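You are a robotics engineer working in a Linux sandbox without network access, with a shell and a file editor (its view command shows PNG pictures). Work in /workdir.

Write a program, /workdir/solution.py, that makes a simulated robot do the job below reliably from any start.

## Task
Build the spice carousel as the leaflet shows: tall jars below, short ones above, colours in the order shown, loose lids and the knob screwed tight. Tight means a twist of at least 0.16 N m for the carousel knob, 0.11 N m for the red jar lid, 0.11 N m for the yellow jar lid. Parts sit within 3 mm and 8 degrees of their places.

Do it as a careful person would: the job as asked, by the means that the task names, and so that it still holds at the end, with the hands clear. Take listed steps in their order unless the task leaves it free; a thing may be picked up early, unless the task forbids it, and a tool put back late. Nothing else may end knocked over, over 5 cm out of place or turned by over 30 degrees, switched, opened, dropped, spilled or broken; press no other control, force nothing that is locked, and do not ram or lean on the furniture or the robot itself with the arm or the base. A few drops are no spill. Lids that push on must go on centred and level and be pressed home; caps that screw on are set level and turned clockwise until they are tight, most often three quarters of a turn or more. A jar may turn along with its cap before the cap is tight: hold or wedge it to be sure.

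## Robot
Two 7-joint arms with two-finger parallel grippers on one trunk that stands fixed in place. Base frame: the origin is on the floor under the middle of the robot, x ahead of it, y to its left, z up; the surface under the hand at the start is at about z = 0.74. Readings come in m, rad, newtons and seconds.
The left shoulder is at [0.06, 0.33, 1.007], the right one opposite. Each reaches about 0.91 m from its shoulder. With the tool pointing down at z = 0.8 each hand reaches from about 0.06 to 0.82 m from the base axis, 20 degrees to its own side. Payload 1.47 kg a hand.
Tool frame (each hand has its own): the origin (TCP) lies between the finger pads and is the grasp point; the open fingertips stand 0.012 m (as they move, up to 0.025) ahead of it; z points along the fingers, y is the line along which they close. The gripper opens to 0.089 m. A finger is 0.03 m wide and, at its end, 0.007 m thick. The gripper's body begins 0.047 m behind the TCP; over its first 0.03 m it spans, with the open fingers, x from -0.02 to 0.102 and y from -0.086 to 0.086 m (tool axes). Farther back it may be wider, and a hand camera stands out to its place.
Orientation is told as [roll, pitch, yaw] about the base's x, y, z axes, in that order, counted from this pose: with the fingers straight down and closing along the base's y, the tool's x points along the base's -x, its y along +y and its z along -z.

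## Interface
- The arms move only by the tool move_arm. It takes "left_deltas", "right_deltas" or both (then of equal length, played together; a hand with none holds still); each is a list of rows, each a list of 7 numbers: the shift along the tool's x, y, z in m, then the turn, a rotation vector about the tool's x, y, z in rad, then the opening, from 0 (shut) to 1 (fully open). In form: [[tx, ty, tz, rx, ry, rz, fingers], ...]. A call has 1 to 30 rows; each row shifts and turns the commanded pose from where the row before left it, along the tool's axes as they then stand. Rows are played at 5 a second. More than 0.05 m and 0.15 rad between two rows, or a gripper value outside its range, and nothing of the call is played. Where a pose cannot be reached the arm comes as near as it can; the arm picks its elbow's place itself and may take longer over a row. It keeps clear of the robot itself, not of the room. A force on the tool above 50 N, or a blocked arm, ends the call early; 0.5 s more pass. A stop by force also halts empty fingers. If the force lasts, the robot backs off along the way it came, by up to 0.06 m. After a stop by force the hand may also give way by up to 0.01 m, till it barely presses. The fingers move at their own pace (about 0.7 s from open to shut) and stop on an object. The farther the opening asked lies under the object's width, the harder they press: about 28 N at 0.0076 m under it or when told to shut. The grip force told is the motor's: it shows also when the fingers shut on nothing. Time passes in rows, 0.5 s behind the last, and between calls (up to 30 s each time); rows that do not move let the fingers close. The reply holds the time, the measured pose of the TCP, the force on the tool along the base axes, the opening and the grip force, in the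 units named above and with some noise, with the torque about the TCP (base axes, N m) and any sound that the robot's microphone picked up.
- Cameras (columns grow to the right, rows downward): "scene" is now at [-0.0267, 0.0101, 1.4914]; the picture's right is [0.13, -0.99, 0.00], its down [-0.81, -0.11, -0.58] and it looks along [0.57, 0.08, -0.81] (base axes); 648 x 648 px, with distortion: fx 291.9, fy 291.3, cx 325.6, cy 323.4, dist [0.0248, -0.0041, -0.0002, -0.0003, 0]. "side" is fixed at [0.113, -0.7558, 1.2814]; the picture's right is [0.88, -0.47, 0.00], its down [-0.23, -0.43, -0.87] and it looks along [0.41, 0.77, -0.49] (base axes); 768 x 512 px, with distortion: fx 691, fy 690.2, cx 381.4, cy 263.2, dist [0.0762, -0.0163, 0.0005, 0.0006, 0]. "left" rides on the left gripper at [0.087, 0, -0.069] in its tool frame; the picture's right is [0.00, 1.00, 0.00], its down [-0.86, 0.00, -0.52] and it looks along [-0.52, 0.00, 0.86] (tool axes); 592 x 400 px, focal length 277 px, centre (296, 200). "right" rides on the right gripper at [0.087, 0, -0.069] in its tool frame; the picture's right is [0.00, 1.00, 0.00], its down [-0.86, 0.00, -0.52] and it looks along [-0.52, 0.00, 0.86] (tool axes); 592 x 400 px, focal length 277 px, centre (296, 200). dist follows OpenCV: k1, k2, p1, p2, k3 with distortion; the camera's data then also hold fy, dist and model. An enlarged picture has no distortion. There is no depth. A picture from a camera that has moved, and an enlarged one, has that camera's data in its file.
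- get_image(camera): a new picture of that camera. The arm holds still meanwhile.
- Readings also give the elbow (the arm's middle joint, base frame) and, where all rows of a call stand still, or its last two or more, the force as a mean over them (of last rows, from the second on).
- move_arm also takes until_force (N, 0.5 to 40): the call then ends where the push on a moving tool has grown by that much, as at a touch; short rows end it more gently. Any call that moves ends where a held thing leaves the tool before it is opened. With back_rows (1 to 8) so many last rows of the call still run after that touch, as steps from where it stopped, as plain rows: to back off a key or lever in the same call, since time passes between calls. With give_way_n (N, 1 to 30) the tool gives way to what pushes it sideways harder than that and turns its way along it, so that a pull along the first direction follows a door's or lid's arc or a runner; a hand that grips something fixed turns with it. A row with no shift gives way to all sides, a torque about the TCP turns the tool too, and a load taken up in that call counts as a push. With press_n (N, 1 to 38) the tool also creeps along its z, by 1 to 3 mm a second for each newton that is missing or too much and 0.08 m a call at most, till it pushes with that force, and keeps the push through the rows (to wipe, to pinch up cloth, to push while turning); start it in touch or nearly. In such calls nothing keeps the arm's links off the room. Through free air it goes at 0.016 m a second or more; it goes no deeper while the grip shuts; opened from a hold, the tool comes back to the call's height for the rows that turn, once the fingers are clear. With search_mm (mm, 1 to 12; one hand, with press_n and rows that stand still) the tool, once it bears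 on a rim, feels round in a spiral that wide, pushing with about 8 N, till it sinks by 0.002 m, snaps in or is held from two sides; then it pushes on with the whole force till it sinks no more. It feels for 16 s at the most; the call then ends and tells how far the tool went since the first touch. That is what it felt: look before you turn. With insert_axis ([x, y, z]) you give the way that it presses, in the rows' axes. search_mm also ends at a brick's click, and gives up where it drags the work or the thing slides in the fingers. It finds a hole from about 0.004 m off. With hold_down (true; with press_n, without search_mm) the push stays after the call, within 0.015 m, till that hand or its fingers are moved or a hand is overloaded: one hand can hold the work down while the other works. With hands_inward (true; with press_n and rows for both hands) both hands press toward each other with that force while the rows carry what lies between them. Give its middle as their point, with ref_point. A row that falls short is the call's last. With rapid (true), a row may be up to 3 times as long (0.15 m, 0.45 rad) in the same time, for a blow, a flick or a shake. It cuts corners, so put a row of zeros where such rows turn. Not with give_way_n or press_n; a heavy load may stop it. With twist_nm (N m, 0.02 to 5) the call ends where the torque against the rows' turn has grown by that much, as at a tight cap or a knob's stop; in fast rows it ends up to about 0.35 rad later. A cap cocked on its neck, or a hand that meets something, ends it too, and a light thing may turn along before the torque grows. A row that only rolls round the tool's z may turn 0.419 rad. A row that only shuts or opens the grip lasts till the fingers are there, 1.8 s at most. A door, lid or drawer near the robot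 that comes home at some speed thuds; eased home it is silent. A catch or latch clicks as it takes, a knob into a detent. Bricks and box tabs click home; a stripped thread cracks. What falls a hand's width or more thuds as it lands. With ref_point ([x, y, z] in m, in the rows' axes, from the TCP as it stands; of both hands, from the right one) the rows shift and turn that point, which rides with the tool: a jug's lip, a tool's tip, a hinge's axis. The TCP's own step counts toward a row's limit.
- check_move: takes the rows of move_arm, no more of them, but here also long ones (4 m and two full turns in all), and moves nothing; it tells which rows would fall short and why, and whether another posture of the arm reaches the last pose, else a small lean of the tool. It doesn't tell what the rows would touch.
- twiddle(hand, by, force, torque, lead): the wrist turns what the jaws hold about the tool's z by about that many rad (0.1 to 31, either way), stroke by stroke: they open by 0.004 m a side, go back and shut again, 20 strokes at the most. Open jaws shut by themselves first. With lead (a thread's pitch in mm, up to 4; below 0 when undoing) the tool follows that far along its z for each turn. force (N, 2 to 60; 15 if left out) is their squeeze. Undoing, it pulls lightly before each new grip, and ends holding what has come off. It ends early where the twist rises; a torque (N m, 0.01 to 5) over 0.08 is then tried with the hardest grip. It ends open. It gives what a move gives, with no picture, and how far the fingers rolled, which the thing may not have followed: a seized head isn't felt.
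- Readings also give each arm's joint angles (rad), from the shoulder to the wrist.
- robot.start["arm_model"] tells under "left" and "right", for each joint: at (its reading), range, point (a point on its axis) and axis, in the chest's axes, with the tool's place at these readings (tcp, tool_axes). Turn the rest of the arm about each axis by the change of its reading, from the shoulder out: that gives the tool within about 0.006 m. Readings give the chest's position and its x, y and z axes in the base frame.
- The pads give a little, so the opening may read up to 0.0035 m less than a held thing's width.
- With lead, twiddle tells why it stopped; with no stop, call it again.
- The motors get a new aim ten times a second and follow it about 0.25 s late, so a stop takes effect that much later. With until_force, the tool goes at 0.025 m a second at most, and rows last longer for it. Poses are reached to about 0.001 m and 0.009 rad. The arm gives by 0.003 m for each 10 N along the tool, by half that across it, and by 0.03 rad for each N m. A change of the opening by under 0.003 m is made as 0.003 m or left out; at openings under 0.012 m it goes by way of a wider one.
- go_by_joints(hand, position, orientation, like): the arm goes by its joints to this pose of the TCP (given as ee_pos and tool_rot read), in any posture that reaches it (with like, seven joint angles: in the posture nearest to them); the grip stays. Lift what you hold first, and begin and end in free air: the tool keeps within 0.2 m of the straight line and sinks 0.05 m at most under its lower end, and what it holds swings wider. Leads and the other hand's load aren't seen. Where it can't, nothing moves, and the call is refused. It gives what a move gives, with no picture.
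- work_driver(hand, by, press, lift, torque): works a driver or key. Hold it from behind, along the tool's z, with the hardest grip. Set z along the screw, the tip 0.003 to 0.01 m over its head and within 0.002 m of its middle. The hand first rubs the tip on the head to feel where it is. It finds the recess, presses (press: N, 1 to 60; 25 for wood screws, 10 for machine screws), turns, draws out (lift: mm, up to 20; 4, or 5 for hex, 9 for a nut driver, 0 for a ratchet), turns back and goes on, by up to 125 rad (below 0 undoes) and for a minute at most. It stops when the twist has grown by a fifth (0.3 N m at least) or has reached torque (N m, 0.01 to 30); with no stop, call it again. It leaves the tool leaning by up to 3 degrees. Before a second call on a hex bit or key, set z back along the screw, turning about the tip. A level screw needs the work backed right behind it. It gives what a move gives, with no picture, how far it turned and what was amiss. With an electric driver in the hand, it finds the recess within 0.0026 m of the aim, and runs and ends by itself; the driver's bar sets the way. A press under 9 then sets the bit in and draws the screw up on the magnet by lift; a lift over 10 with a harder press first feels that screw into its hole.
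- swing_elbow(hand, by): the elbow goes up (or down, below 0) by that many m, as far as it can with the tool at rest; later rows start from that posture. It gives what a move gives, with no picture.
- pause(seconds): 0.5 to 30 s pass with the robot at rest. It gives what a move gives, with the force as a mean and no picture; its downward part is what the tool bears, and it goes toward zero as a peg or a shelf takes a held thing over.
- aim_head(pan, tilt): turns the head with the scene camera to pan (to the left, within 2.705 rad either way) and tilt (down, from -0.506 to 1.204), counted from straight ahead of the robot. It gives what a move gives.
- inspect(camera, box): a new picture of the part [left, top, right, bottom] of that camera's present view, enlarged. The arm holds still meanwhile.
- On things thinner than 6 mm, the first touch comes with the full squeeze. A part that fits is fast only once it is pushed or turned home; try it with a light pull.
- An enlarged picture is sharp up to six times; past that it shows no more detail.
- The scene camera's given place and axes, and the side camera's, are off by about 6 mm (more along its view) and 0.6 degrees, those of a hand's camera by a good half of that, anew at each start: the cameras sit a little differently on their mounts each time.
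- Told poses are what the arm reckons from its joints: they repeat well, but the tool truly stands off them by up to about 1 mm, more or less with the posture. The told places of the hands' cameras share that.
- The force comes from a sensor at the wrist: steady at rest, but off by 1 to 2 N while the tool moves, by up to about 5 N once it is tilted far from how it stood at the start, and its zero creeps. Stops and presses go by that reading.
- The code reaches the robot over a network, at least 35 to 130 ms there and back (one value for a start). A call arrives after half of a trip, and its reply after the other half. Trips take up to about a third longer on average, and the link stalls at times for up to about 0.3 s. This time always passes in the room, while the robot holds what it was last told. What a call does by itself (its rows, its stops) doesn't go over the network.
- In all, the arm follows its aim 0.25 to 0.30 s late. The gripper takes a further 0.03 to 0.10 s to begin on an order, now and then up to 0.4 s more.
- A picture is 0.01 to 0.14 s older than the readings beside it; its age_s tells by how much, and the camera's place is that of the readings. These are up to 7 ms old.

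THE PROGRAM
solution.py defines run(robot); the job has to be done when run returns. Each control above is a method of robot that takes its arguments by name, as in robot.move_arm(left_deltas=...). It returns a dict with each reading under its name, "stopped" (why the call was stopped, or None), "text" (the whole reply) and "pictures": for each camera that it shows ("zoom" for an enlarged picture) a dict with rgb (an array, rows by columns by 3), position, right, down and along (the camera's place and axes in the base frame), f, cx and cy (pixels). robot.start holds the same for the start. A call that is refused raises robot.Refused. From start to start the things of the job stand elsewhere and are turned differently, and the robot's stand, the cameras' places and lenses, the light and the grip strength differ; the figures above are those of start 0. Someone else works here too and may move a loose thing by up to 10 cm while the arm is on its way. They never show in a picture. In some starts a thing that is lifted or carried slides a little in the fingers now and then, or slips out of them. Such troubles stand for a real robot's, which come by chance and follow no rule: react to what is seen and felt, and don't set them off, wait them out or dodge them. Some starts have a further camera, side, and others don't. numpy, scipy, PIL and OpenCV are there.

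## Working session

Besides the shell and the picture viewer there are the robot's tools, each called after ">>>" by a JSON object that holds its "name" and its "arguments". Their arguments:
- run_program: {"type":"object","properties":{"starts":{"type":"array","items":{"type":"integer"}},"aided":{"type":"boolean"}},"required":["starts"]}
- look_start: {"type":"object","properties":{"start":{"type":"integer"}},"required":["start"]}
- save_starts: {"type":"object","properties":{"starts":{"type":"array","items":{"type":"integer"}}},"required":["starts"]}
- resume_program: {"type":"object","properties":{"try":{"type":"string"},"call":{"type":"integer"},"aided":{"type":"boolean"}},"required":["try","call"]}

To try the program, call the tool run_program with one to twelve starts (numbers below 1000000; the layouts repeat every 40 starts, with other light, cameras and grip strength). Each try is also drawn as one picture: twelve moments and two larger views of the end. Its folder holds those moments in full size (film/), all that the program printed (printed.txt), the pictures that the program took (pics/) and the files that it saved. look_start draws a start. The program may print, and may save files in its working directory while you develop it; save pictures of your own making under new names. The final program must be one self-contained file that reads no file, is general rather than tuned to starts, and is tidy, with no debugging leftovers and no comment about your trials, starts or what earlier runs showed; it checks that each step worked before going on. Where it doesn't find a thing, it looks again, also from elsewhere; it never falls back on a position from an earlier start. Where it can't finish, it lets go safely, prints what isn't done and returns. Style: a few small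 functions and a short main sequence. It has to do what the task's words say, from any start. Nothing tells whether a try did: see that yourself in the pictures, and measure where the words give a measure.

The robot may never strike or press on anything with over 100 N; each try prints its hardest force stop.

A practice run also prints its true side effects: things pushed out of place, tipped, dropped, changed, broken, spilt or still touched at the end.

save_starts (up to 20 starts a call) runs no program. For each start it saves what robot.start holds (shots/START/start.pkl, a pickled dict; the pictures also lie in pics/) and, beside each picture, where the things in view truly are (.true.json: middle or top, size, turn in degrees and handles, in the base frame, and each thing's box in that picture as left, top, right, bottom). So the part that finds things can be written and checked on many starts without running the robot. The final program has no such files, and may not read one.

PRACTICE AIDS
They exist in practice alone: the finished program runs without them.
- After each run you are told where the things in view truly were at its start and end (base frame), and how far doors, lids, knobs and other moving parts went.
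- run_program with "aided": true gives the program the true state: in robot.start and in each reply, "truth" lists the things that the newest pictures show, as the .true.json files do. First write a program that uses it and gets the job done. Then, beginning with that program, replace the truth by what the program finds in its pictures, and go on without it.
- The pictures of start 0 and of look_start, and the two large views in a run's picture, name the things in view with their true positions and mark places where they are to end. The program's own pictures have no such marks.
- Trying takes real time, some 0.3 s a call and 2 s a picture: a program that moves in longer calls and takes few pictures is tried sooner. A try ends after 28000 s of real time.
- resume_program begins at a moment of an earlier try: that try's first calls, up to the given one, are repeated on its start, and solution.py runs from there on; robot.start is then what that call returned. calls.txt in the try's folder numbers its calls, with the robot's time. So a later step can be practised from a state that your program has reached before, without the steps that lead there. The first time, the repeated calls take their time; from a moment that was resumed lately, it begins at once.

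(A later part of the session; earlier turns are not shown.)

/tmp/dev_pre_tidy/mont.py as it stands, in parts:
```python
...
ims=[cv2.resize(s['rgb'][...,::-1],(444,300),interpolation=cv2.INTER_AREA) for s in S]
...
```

View /workdir/runs/063_start128/film.png

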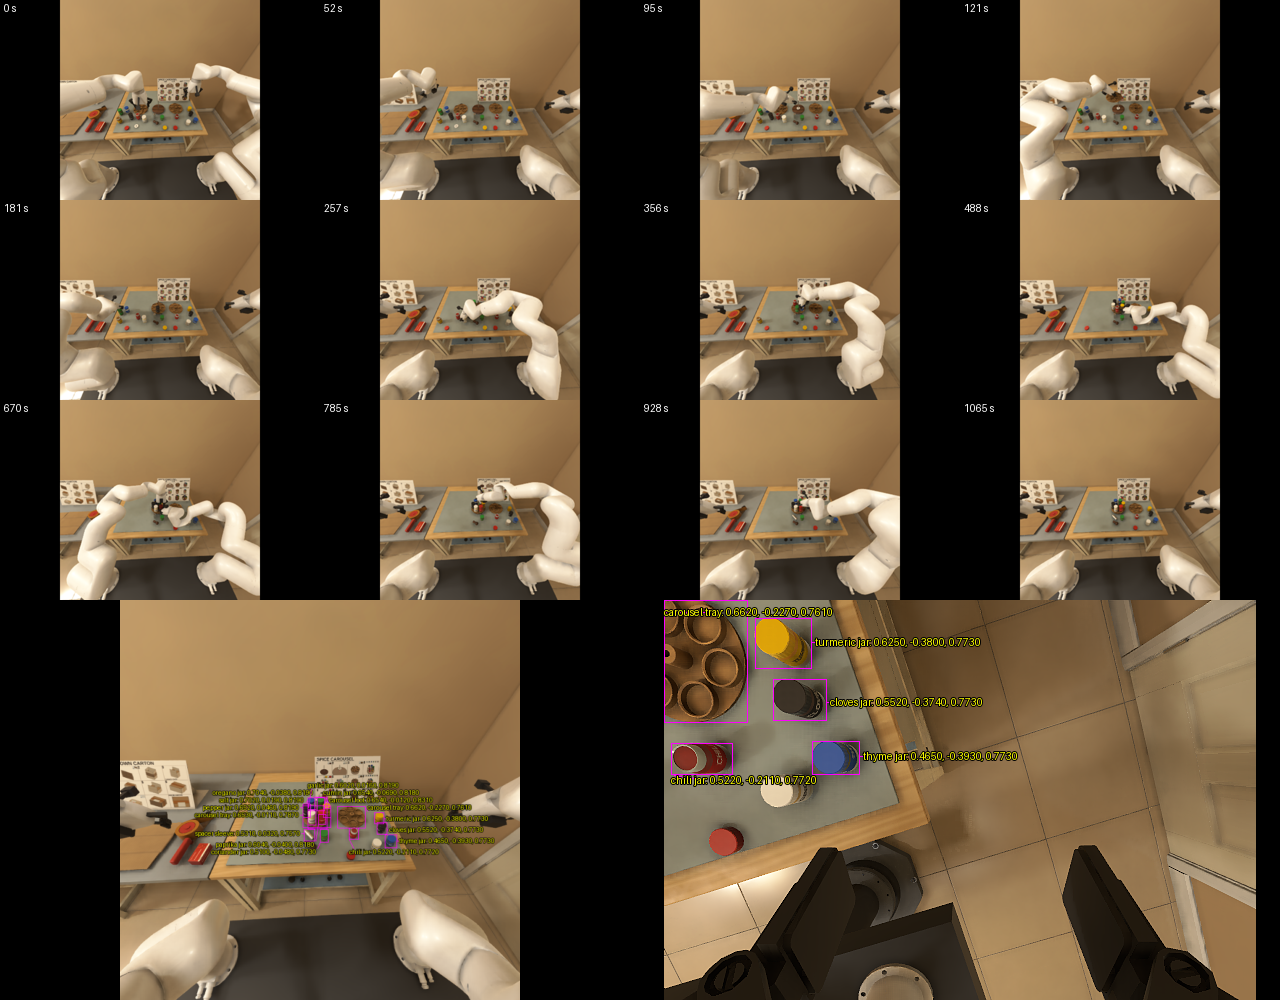

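View /workdir/runs/063_start129/film.png

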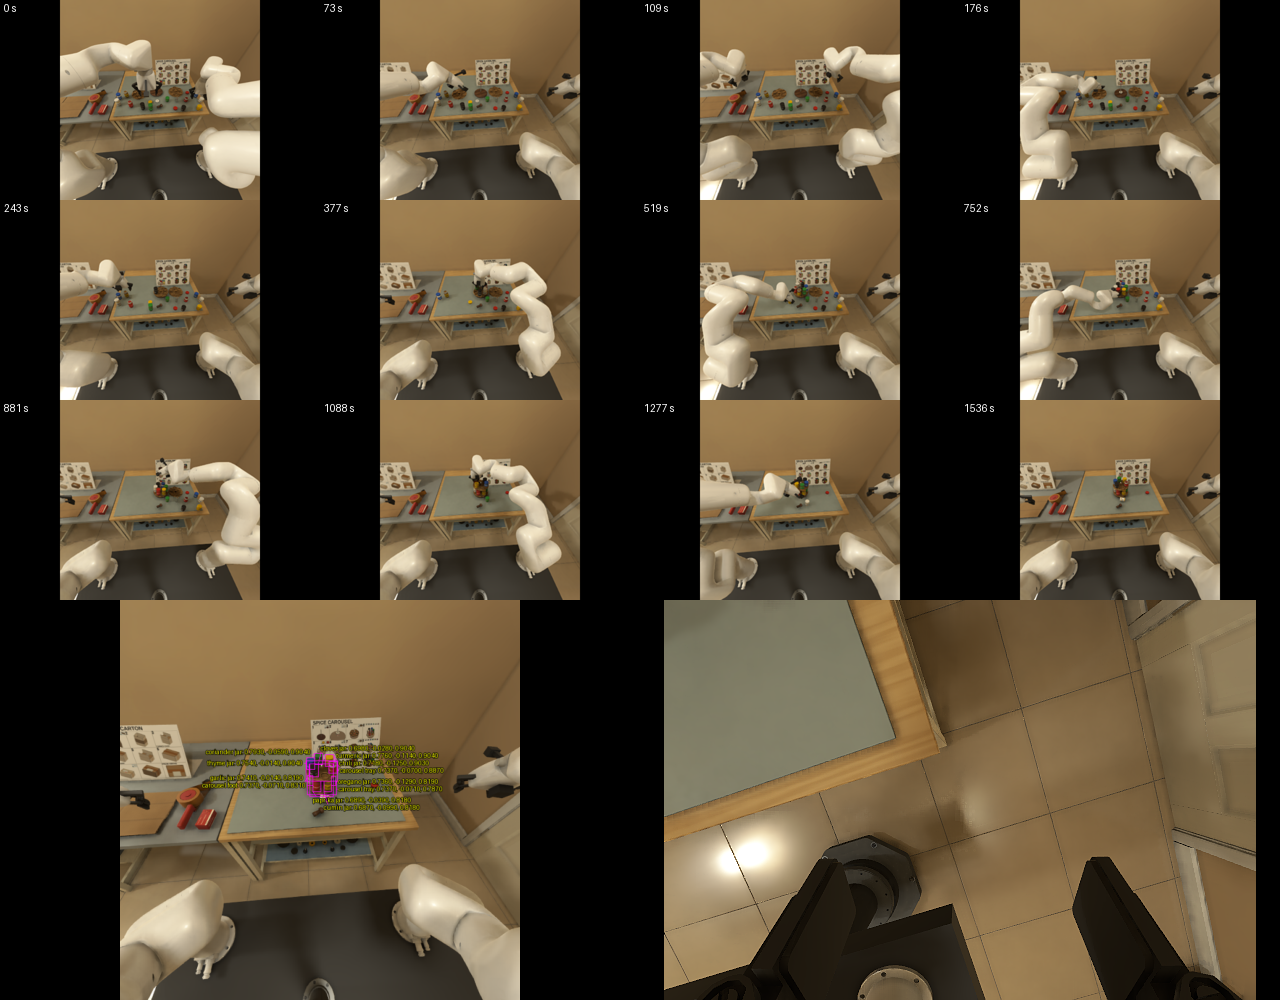

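View /workdir/runs/063_start132/film.png

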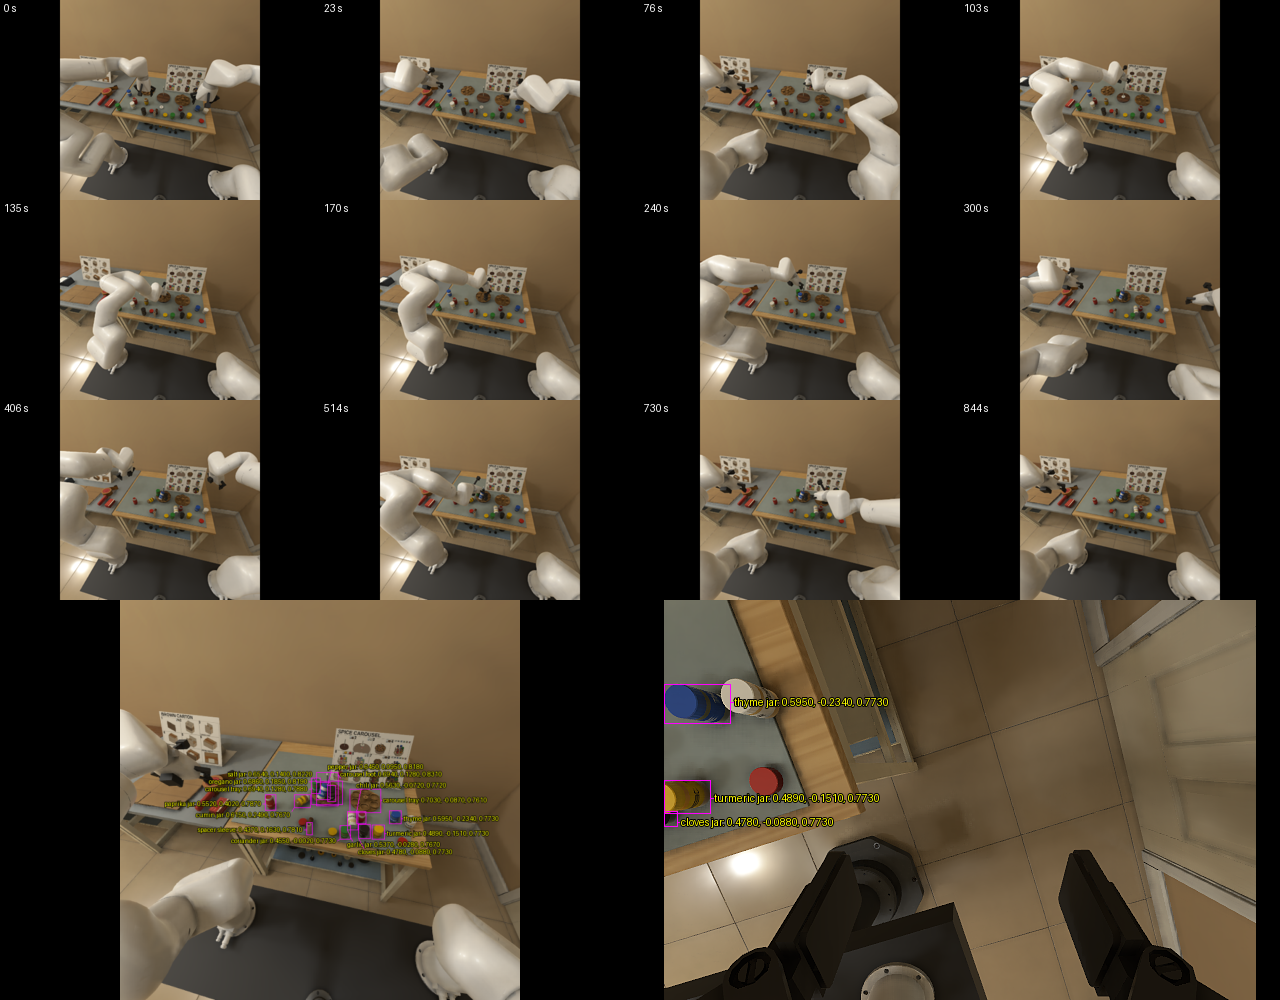

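```bash
cd /workdir; ls runs/063_start128 runs/063_start128/pics | head -30; cat dev/res.sh; cat dev/tail.py
```

```text
runs/063_start128:
calls.txt
film
film.png
pics
printed.txt
solution.py

runs/063_start128/pics:
000_left.json
000_left.png
000_right.json
000_right.png
000_scene.json
000_scene.png
000_side.json
000_side.png
001_left.json
001_left.png
002_right.json
002_right.png
004_left.json
004_left.png
007_right.json
007_right.png
009_left.json
009_left.png
012_right.json
012_right.png
014_left.json
#!/bin/bash
# res.sh RUNFOLDER STEP [STOP] : build a solution that resumes at this step
cd /workdir/dev
python3 - $1 $2 ${3:-99} <<'P' > resume_tail.py
import sys,pickle,base64,zlib,glob
f=glob.glob(f'/workdir/runs/{sys.argv[1]}/state{sys.argv[2]}.pkl')[0]; S=pickle.load(open(f,'rb'))
print(f"RESUME = pickle.loads(zlib.decompress(base64.b64decode({base64.b64encode(zlib.compress(pickle.dumps(S)))!r})))\nSTOP_AT = {sys.argv[3]}")
print(f, 'call',S['calls'],file=sys.stderr)
P
./mk.sh dev resume_tail.py
import pickle, time, base64, zlib
np.set_printoptions(suppress=True, linewidth=200, precision=4)
RESUME = None
STOP_AT = 99
DEV = dict(calls=0, pics=[], t0=time.time(), all=None)
def log(*a):
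    print(f"[{DEV['calls']}/{len(DEV['pics']) - 1}]", *[np.round(x, 1) if isinstance(x, np.ndarray) and x.size == 3 and abs(x).max() > 1.6 else x for x in a], flush=True)
def note(arm, reply, swing=None):
    if swing is not None and (abs(arm['joint angles'] - arm.posture(swing)).max() > 0.9 or np.linalg.norm(arm.pose[0] - swing[0]) > 0.004): log('   swung', arm.name, arm['joint angles'].round(1), np.round(arm.posture(swing), 1), ((arm.pose[0] - swing[0]) * 1000).round())
    extra = [l[:200] for l in reply['text'].split('\n') if not l.startswith(('clock', 'left_', 'right_', 'chest', 'head pan', 'left joints', 'right joints', 'stopped'))]
    extra = [l for l in extra if l.strip() and 'until_force' not in l and 'twist' not in l and 'stops so far' not in l]
    open('joints.txt', 'a').write(f"{DEV['calls']} " + ' '.join(f'{x:.3f}' for n in ('left', 'right') for k in ('joint angles', 'ee_pos', 'tool_rot', 'elbow') for x in reply[f'{n}_{k}']) + f" {arm.name == 'right':d} {int(any('other arm' in l for l in extra))}\n")
    extra = [l[l.find('(row'):] if 'out of reach' in l else l for l in extra]
    if extra: print('   !', DEV['calls'], arm.name, extra)
def keep(arm, view, picture):
    DEV['pics'].append((DEV['calls'], arm.name, view.tool_p, view.tool_R, view.gap, {k: picture[k] for k in ('f', 'cx', 'cy')}, arm.camera.mount.copy(), arm.camera.mat.copy()))
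    pickle.dump(DEV['pics'], open('pics.pkl', 'wb'))
class Counted:
    def __init__(self, robot): self.r = robot; self.start = robot.start; self.Refused = robot.Refused
    def __getattr__(self, name):
        def call(**kw):
            DEV['calls'] += 1
            return getattr(self.r, name)(**kw)
        return call
def dump(bench):
    A = DEV['all']
    return dict(calls=DEV['calls'], things=[(t.kind, t.colour, t.p.tolist(), t.R.tolist(), [A.index(r) for r in t.riders]) for t in A],
                loose=[A.index(t) for t in bench.loose], built=[A.index(t) for t in bench.built], typical=float(bench.typical),
                leaflet=bench.leaflet.tolist(), edge=float(bench.clutter[0, 1]), area=bench.area.tolist(), readings={k: v for k, v in bench.arms[0].readings.items() if k.startswith(('left_', 'right_'))},
                arms=[(a.camera.mount.tolist(), a.camera.mat.tolist(), a.opening) for a in bench.arms])
def restore(bench, S):
    A = DEV['all']
    for t, (kind, colour, p, R, riders) in zip(A, S['things']):
        t.kind, t.p, t.R, t.riders = kind, np.array(p), np.array(R), [A[i] for i in riders]
    bench.loose, bench.built, bench.typical = [A[i] for i in S['loose']], [A[i] for i in S['built']], S['typical']
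    bench.placed = {t for t in bench.built if t.is_jar}
    bench.leaflet, bench.area = np.array(S['leaflet']), np.float32(S['area'])
    bench.clutter = np.mgrid[0.3:0.9:0.012, 0:0.25:0.012, 0:1].reshape(3, -1).T + [0, S['edge'], MAT + 0.04]
    bench.arms[0].readings.update(S['readings']); DEV['calls'] = S['calls']
    for a, (m, c, o) in zip(bench.arms, S['arms']): a.camera.mount, a.camera.mat, a.opening = np.array(m), np.array(c), o
def begin(robot, S):
    bench = Bench(Counted(robot), Thing("foot", "wood"), kit()); DEV['all'] = bench.things
    if S: restore(bench, S['first'])
    else: survey(bench)
    first, steps = dump(bench), leaflet_steps(bench)
    if S: restore(bench, S)
    return bench, first, steps
def run(robot):
    import io, contextlib, traceback, sys
    class Tee:
        def __init__(s, o): s.o, s.t = o, []
        def write(s, x): s.t.append(x); open('log.txt', 'a').write(x)
        def flush(s): pass
    sys.stdout = tee = Tee(sys.stdout)
    i, end = -1, 'DONE'
    try:
        bench, first, steps = begin(robot, RESUME)
        for i, (name, *step) in enumerate(steps):
            if RESUME and i < RESUME['step'] or i >= STOP_AT: continue
            print(f"== {i} {name} call {DEV['calls']} clock {bench.arms[0].readings.get('clock')} real {time.time() - DEV['t0']:.0f}")
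            pickle.dump(dict(dump(bench), step=i, first=first), open(f'state{i}.pkl', 'wb'))
            if not attempt(bench, *step):
                end = f'FAILED {i} {name}'; break
        withdraw(bench)
        pickle.dump(dict(dump(bench), step=99, first=first), open('state99.pkl', 'wb'))
    except Exception:
        traceback.print_exc(file=sys.stdout); end = f'CRASH {i}'
    text = ''.join(tee.t); sys.stdout = tee.o
    end += f" troubles {text.count('Trouble:')} resurveys {text.count('resurvey')}"; print(end); open('log.txt', 'a').write(end + '\n')
```

```bash
cd /workdir/runs; head -3 063_start128/calls.txt | cut -c1-250; ls 063_start128/pics | grep png | tr '\n' ' ' | tail -c 1500; echo; ls 063_start128/film; grep -n -i "stop\|left the tool" 063_start132/calls.txt | tail -8 | cut -c1-250; ls /workdir/dev
```

```text
1 0.1 s get_image
2 0.2 s get_image
3 3.0 s move_arm
t.png 002_right.png 004_left.png 007_right.png 009_left.png 012_right.png 014_left.png 017_right.png 019_left.png 021_right.png 024_left.png 026_right.png 029_left.png 031_right.png 037_left.png 043_left.png 057_left.png 067_left.png 073_left.png 081_left.png 095_left.png 103_left.png 109_left.png 123_left.png 133_left.png 139_left.png 152_left.png 162_left.png 168_left.png 180_left.png 189_left.png 196_right.png 210_right.png 220_right.png 225_right.png 239_right.png 248_right.png 254_right.png 267_right.png 272_right.png 285_right.png 290_right.png 302_right.png 308_left.png 320_left.png 329_left.png 335_left.png 347_left.png 357_left.png 362_left.png 375_left.png 383_right.png 394_left.png 433_right.png 440_left.png 449_left.png 458_left.png 464_left.png 473_left.png 481_right.png 490_left.png 539_right.png 545_left.png 552_right.png 557_right.png 562_right.png 572_right.png 586_right.png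 595_right.png 606_right.png 626_left.png 628_right.png 630_left.png 632_right.png 635_left.png 637_right.png 639_left.png 641_right.png 643_left.png 645_right.png 647_left.png 649_right.png 654_left.png 660_right.png 668_left.png 670_right.png 672_left.png 674_right.png 676_left.png 678_right.png 680_left.png 682_right.png 684_left.png 686_right.png 688_left.png 690_right.png 696_left.png 702_right.png 709_left.png 711_right.png 713_left.png 715_right.png 717_left.png 719_right.png 721_left.png 723_right.png 725_left.png 727_right.png 730_left.png 732_right.png 737_left.png 743_right.png 
00_0s.png
01_52s.png
02_95s.png
03_121s.png
04_181s.png
05_257s.png
06_356s.png
07_488s.png
08_670s.png
09_785s.png
10_928s.png
11_1065s.png
a.png
b.png
ba.py
base.py
e1.py
e10.py
e13.py
e14.py
e15.py
e16.py
e17.py
e18.py
e19.py
e2.py
e20.py
e21.py
e22.py
e23.py
e24.py
e25.py
e26.py
e27.py
e3.py
e4.py
e5.py
e6.py
e7.py
e8.py
e9.py
ed.py
ef.py
exp.py
f1.py
f2.py
f3.py
hm.py
j.py
k.py
k2.py
last.sh
lay0.pkl
lay13.pkl
lay14.pkl
lay24.pkl
lay29.pkl
lay3.pkl
lay31.pkl
lay33.pkl
lay34.pkl
lay36.pkl
lay4.pkl
leaf0.pkl
leaf13.pkl
leaf14.pkl
leaf24.pkl
leaf29.pkl
leaf3.pkl
leaf31.pkl
leaf33.pkl
leaf34.pkl
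leaf36.pkl
leaf4.pkl
lg.sh
lib.py
lidtab.py
lint.py
m0.png
m1.png
m2.png
m3.png
mk.sh
mkexp.sh
mont.py
mount0.pkl
mount13.pkl
mount14.pkl
mount24.pkl
mount29.pkl
mount3.pkl
mount33.pkl
mount34.pkl
mount36.pkl
o1.txt
o2.txt
off.py
p1.py
p2.py
p3.py
p4.py
q.py
res.sh
resume_tail.py
s1.py
st1.py
st2.py
st3.py
sum.sh
t.py
t1.py
t2.py
t3.py
tail.py
v.py
x.py
x0.npy
x1.py
```

```bash
cd /workdir/dev; cat mont.py; cat v.py; cat off.py; cat sum.sh; cat lg.sh; cat > m.py <<'EOF'
import sys,glob,cv2,numpy as np
run=sys.argv[1]; ims=[]
for n in sys.argv[2:]:
    f=glob.glob(f'/workdir/runs/{run}/pics/{int(n):03d}_[lr]*.png')[0]; im=cv2.imread(f); cv2.putText(im,f.split('/')[-1],(5,18),0,.6,(0,255,255),2); ims.append(im)
c=3 if len(ims)>4 else 2
while len(ims)%c: ims.append(ims[0]*0)
cv2.imwrite('/tmp/m.png',np.vstack([np.hstack(ims[i:i+c]) for i in range(0,len(ims),c)]))
EOF
python3 m.py 063_start128 552 557 562 572 586 595 606 660 654
```

```text
from ba import *
S=load(sys.argv[1])
ims=[cv2.resize(s['rgb'][...,::-1],(444,300),interpolation=cv2.INTER_AREA) for s in S]
while len(ims)%4: ims.append(ims[0]*0)
cv2.imwrite('a.png',np.vstack([np.hstack(ims[i:i+4]) for i in range(0,len(ims),4)]))
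import sys,glob,cv2,numpy as np,os
ims=[];run=None
for a in sys.argv[1:]:
    if '_' in a: run=a; fs=[f for f in sorted(glob.glob(f'/workdir/runs/{run}/pics/*.png'),key=lambda f:int(os.path.basename(f).split('_')[0])) if not os.path.basename(f).startswith('000')]; continue
    im=cv2.resize(cv2.imread(fs[int(a)]),(414,280),interpolation=cv2.INTER_AREA); cv2.putText(im,f'{run} {a}',(3,14),0,.45,(255,255,255)); ims.append(im)
while len(ims)%3: ims.append(ims[0]*0)
cv2.imwrite('/workdir/a.png',np.vstack([np.hstack(ims[i:i+3]) for i in range(0,len(ims),3)]))
import sys,glob,pickle,os
src=''.join(open('/workdir/dev/'+f).read()+'\n\n' for f in ('p1.py','p2.py','p3.py','p4.py','tail.py'))
exec(compile(src,'sol','exec'))
class Fake:
    start={}
    class Refused(Exception): pass
    def check_move(self,**k): return {'text':'every row is in reach'}
def load(run,step):
    global RUN
    RUN=glob.glob(f'/workdir/runs/{run}')[0]
    bench,first,steps=begin(Fake(),pickle.load(open(f'{RUN}/state{step}.pkl','rb'))); globals()['bench']=bench
    bench.park=lambda arm: None
    return bench,steps
def find(name): return [t for t in bench.things if name in str(t)]
def why(arm,pose,gap,without=()):
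    q=[(str(t),round(float(room(pose,gap,t.skin).min()),2)) for t in bench.things if t not in without]+[('leaf',room(pose,gap,bench.leaflet).min()),('clutter',room(pose,gap,bench.clutter).min())]
    h=(pose[0][2]+box_corners(hand_boxes(gap))@pose[1][2]).min(1).reshape(2,-1).min(0)-MAT
    print(arm.name,'head',round(heading_of(pose[1]),2),'slack',round(arm.slack(pose),3),'roll',round(arm.roll(pose),2),'low',round(h[:2].min()*1000,1),round(h[2:].min()*1000,1),[x for x in q if x[1]<2])
def view_of(i):
    call,name,p,R,gap,pic,mount,mat=pickle.load(open(RUN+'/pics.pkl','rb'))[i]
    fs=[f for f in sorted(glob.glob(RUN+'/pics/*.png'),key=lambda f:int(os.path.basename(f).split('_')[0])) if not os.path.basename(f).startswith('000')]
    fs=fs[-len(pickle.load(open(RUN+'/pics.pkl','rb'))):]
    pic=dict(pic,rgb=cv2.imread(fs[i])[...,::-1].copy()); c=Camera(); c.mount,c.mat=mount,mat
    v=View(pic,c,p,R,gap); v.rgb=pic['rgb']; v.file=fs[i]; return v
def draw(v,things,sc=2,mask=True):
    im=v.rgb[...,::-1].copy()
    if mask: im[cv2.morphologyEx(v.clear,cv2.MORPH_GRADIENT,np.ones((2,2)))>0]=(255,0,255)
    im=cv2.resize(im,None,fx=sc,fy=sc,interpolation=cv2.INTER_CUBIC)
    for t in things:
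        P,_=t.outline(v.p,things); P=P[v.shows(P)]
        for u in (v.project(P)+0.5)*sc: cv2.circle(im,(int(u[0]),int(u[1])),0,(0,255,0),2)
    return im
#!/bin/bash
cd /workdir; for r in runs/$1_*; do echo "${r#runs/}: $(grep 'tight after' $r/log.txt | awk '{print $NF}' | tr '\n' ' ') | $(grep ' rim ' $r/log.txt | awk '{print $3,$4}' | tr '\n' ' ')"; grep -n "^Trouble" $r/log.txt | sed 's/the commanded pose.*//; s/the [a-z]* arm was stopped: stopped//' | cut -c1-110; done
#!/bin/bash
# lg.sh RUN : troubles of all tries of a run, with context
for d in /workdir/runs/$1_*; do echo "#### $(basename $d) $(tail -1 $d/log.txt)"; grep -B${2:-2} -E "^Trouble|Traceback|Error|resurvey$" $d/log.txt | grep -v '^--' | cut -c1-${3:-170} | uniq | head -${4:-24}; done
```

View /tmp/m.png

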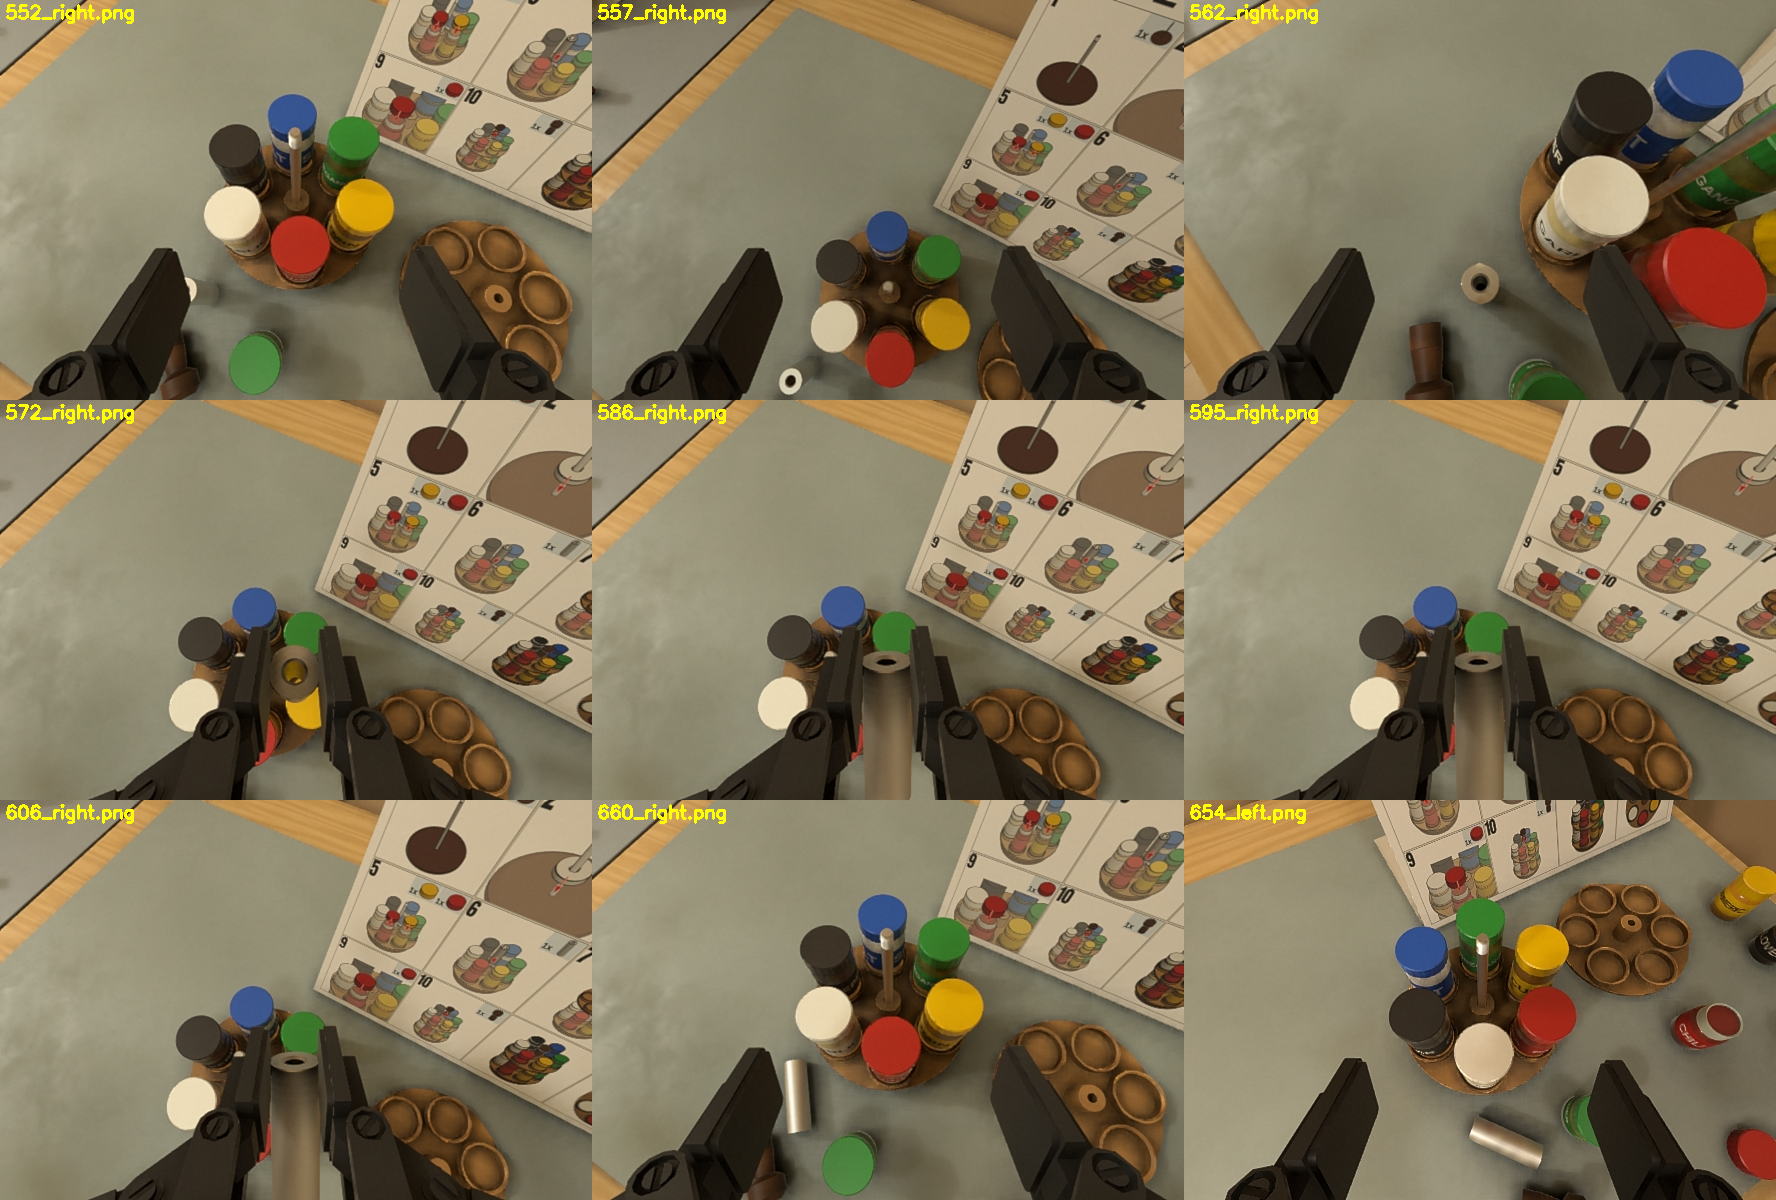

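```bash
cd /workdir/dev; ls ../runs/063_start129/pics | grep png | sort -n | tail -62 | tr '\n' ' '; echo; echo; ls ../runs/063_start132/pics | grep png | sort -n | head -75 | tail -58 | tr '\n' ' '; sed -n '555,600p' ../runs/063_start128/calls.txt | tr '\n' ';'; cat ../runs/063_start128/pics/572_right.json
```

```text
773_right.png 778_right.png 790_right.png 799_right.png 804_right.png 818_right.png 826_right.png 831_right.png 836_right.png 842_right.png 852_right.png 861_right.png 867_left.png 885_left.png 887_right.png 889_left.png 891_right.png 893_left.png 895_right.png 897_left.png 899_right.png 901_left.png 903_right.png 905_left.png 907_right.png 912_left.png 918_right.png 925_left.png 943_left.png 945_right.png 947_left.png 949_right.png 951_left.png 953_right.png 955_left.png 957_right.png 959_left.png 961_right.png 963_left.png 965_right.png 971_left.png 977_right.png 982_right.png 992_right.png 997_right.png 1008_right.png 1014_right.png 1024_right.png 1031_left.png 1033_right.png 1035_left.png 1037_right.png 1039_left.png 1041_right.png 1043_left.png 1045_right.png 1047_left.png 1049_right.png 1051_left.png 1053_right.png 1059_left.png 1065_right.png 

031_right.png 037_right.png 044_right.png 057_right.png 068_right.png 076_left.png 083_left.png 096_left.png 106_left.png 112_left.png 126_left.png 136_left.png 142_left.png 154_left.png 164_left.png 169_left.png 181_left.png 191_left.png 198_right.png 216_left.png 218_right.png 221_left.png 223_right.png 225_left.png 227_right.png 229_left.png 231_right.png 233_left.png 236_right.png 238_left.png 240_right.png 245_left.png 252_right.png 257_left.png 259_right.png 261_left.png 264_right.png 266_left.png 268_right.png 270_left.png 272_right.png 274_left.png 276_right.png 278_left.png 280_right.png 287_left.png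 289_right.png 291_left.png 294_right.png 296_left.png 298_right.png 300_left.png 302_right.png 304_left.png 306_right.png 308_left.png 310_right.png 321_left.png 555 822.0 s move_arm;556 823.0 s move_arm;557 823.1 s get_image;558 824.8 s move_arm;559 825.8 s move_arm;560 826.8 s move_arm;561 827.8 s move_arm;562 831.0 s move_arm;563 832.3 s move_arm;564 833.5 s move_arm;565 837.0 s move_arm;566 838.0 s move_arm;567 840.7 s move_arm;568 842.3 s move_arm;569 844.3 s move_arm;570 845.4 s move_arm;571 846.6 s move_arm;572 847.8 s move_arm;573 849.8 s move_arm;574 853.9 s go_by_joints;575 858.7 s move_arm;576 858.8 s get_image;577 863.7 s move_arm;578 863.8 s get_image;579 866.4 s move_arm;580 866.5 s get_image;581 869.1 s move_arm;582 869.3 s get_image;583 872.4 s move_arm;584 872.5 s get_image;585 875.0 s move_arm;586 875.1 s get_image;587 877.7 s move_arm;588 877.8 s get_image;589 879.6 s move_arm;590 879.7 s get_image;591 882.2 s move_arm;592 882.3 s get_image;593 884.7 s move_arm;594 884.8 s get_image;595 887.0 s move_arm;596 887.1 s get_image;597 889.4 s move_arm;598 889.5 s get_image;599 898.2 s go_by_joints;600 900.4 s go_by_joints;{"position": [0.6482, -0.0628, 1.1177], "right": [0.4989, -0.8667, -0.0047], "down": [-0.8129, -0.466, -0.3494], "along": [0.3006, 0.1782, -0.9369], "f": 277.0, "cx": 296.0, "cy": 200.0, "age_s": 0.106}
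```

```bash
cd /workdir/dev; python3 m.py 063_start132 181 191 198 245 252 218 229 231 233; cp /tmp/m.png /tmp/m132.png; python3 m.py 063_start129 861 867 912 918 925 971 977 1059 1065; cp /tmp/m.png /tmp/m129.png
```

```text
(no output)
```

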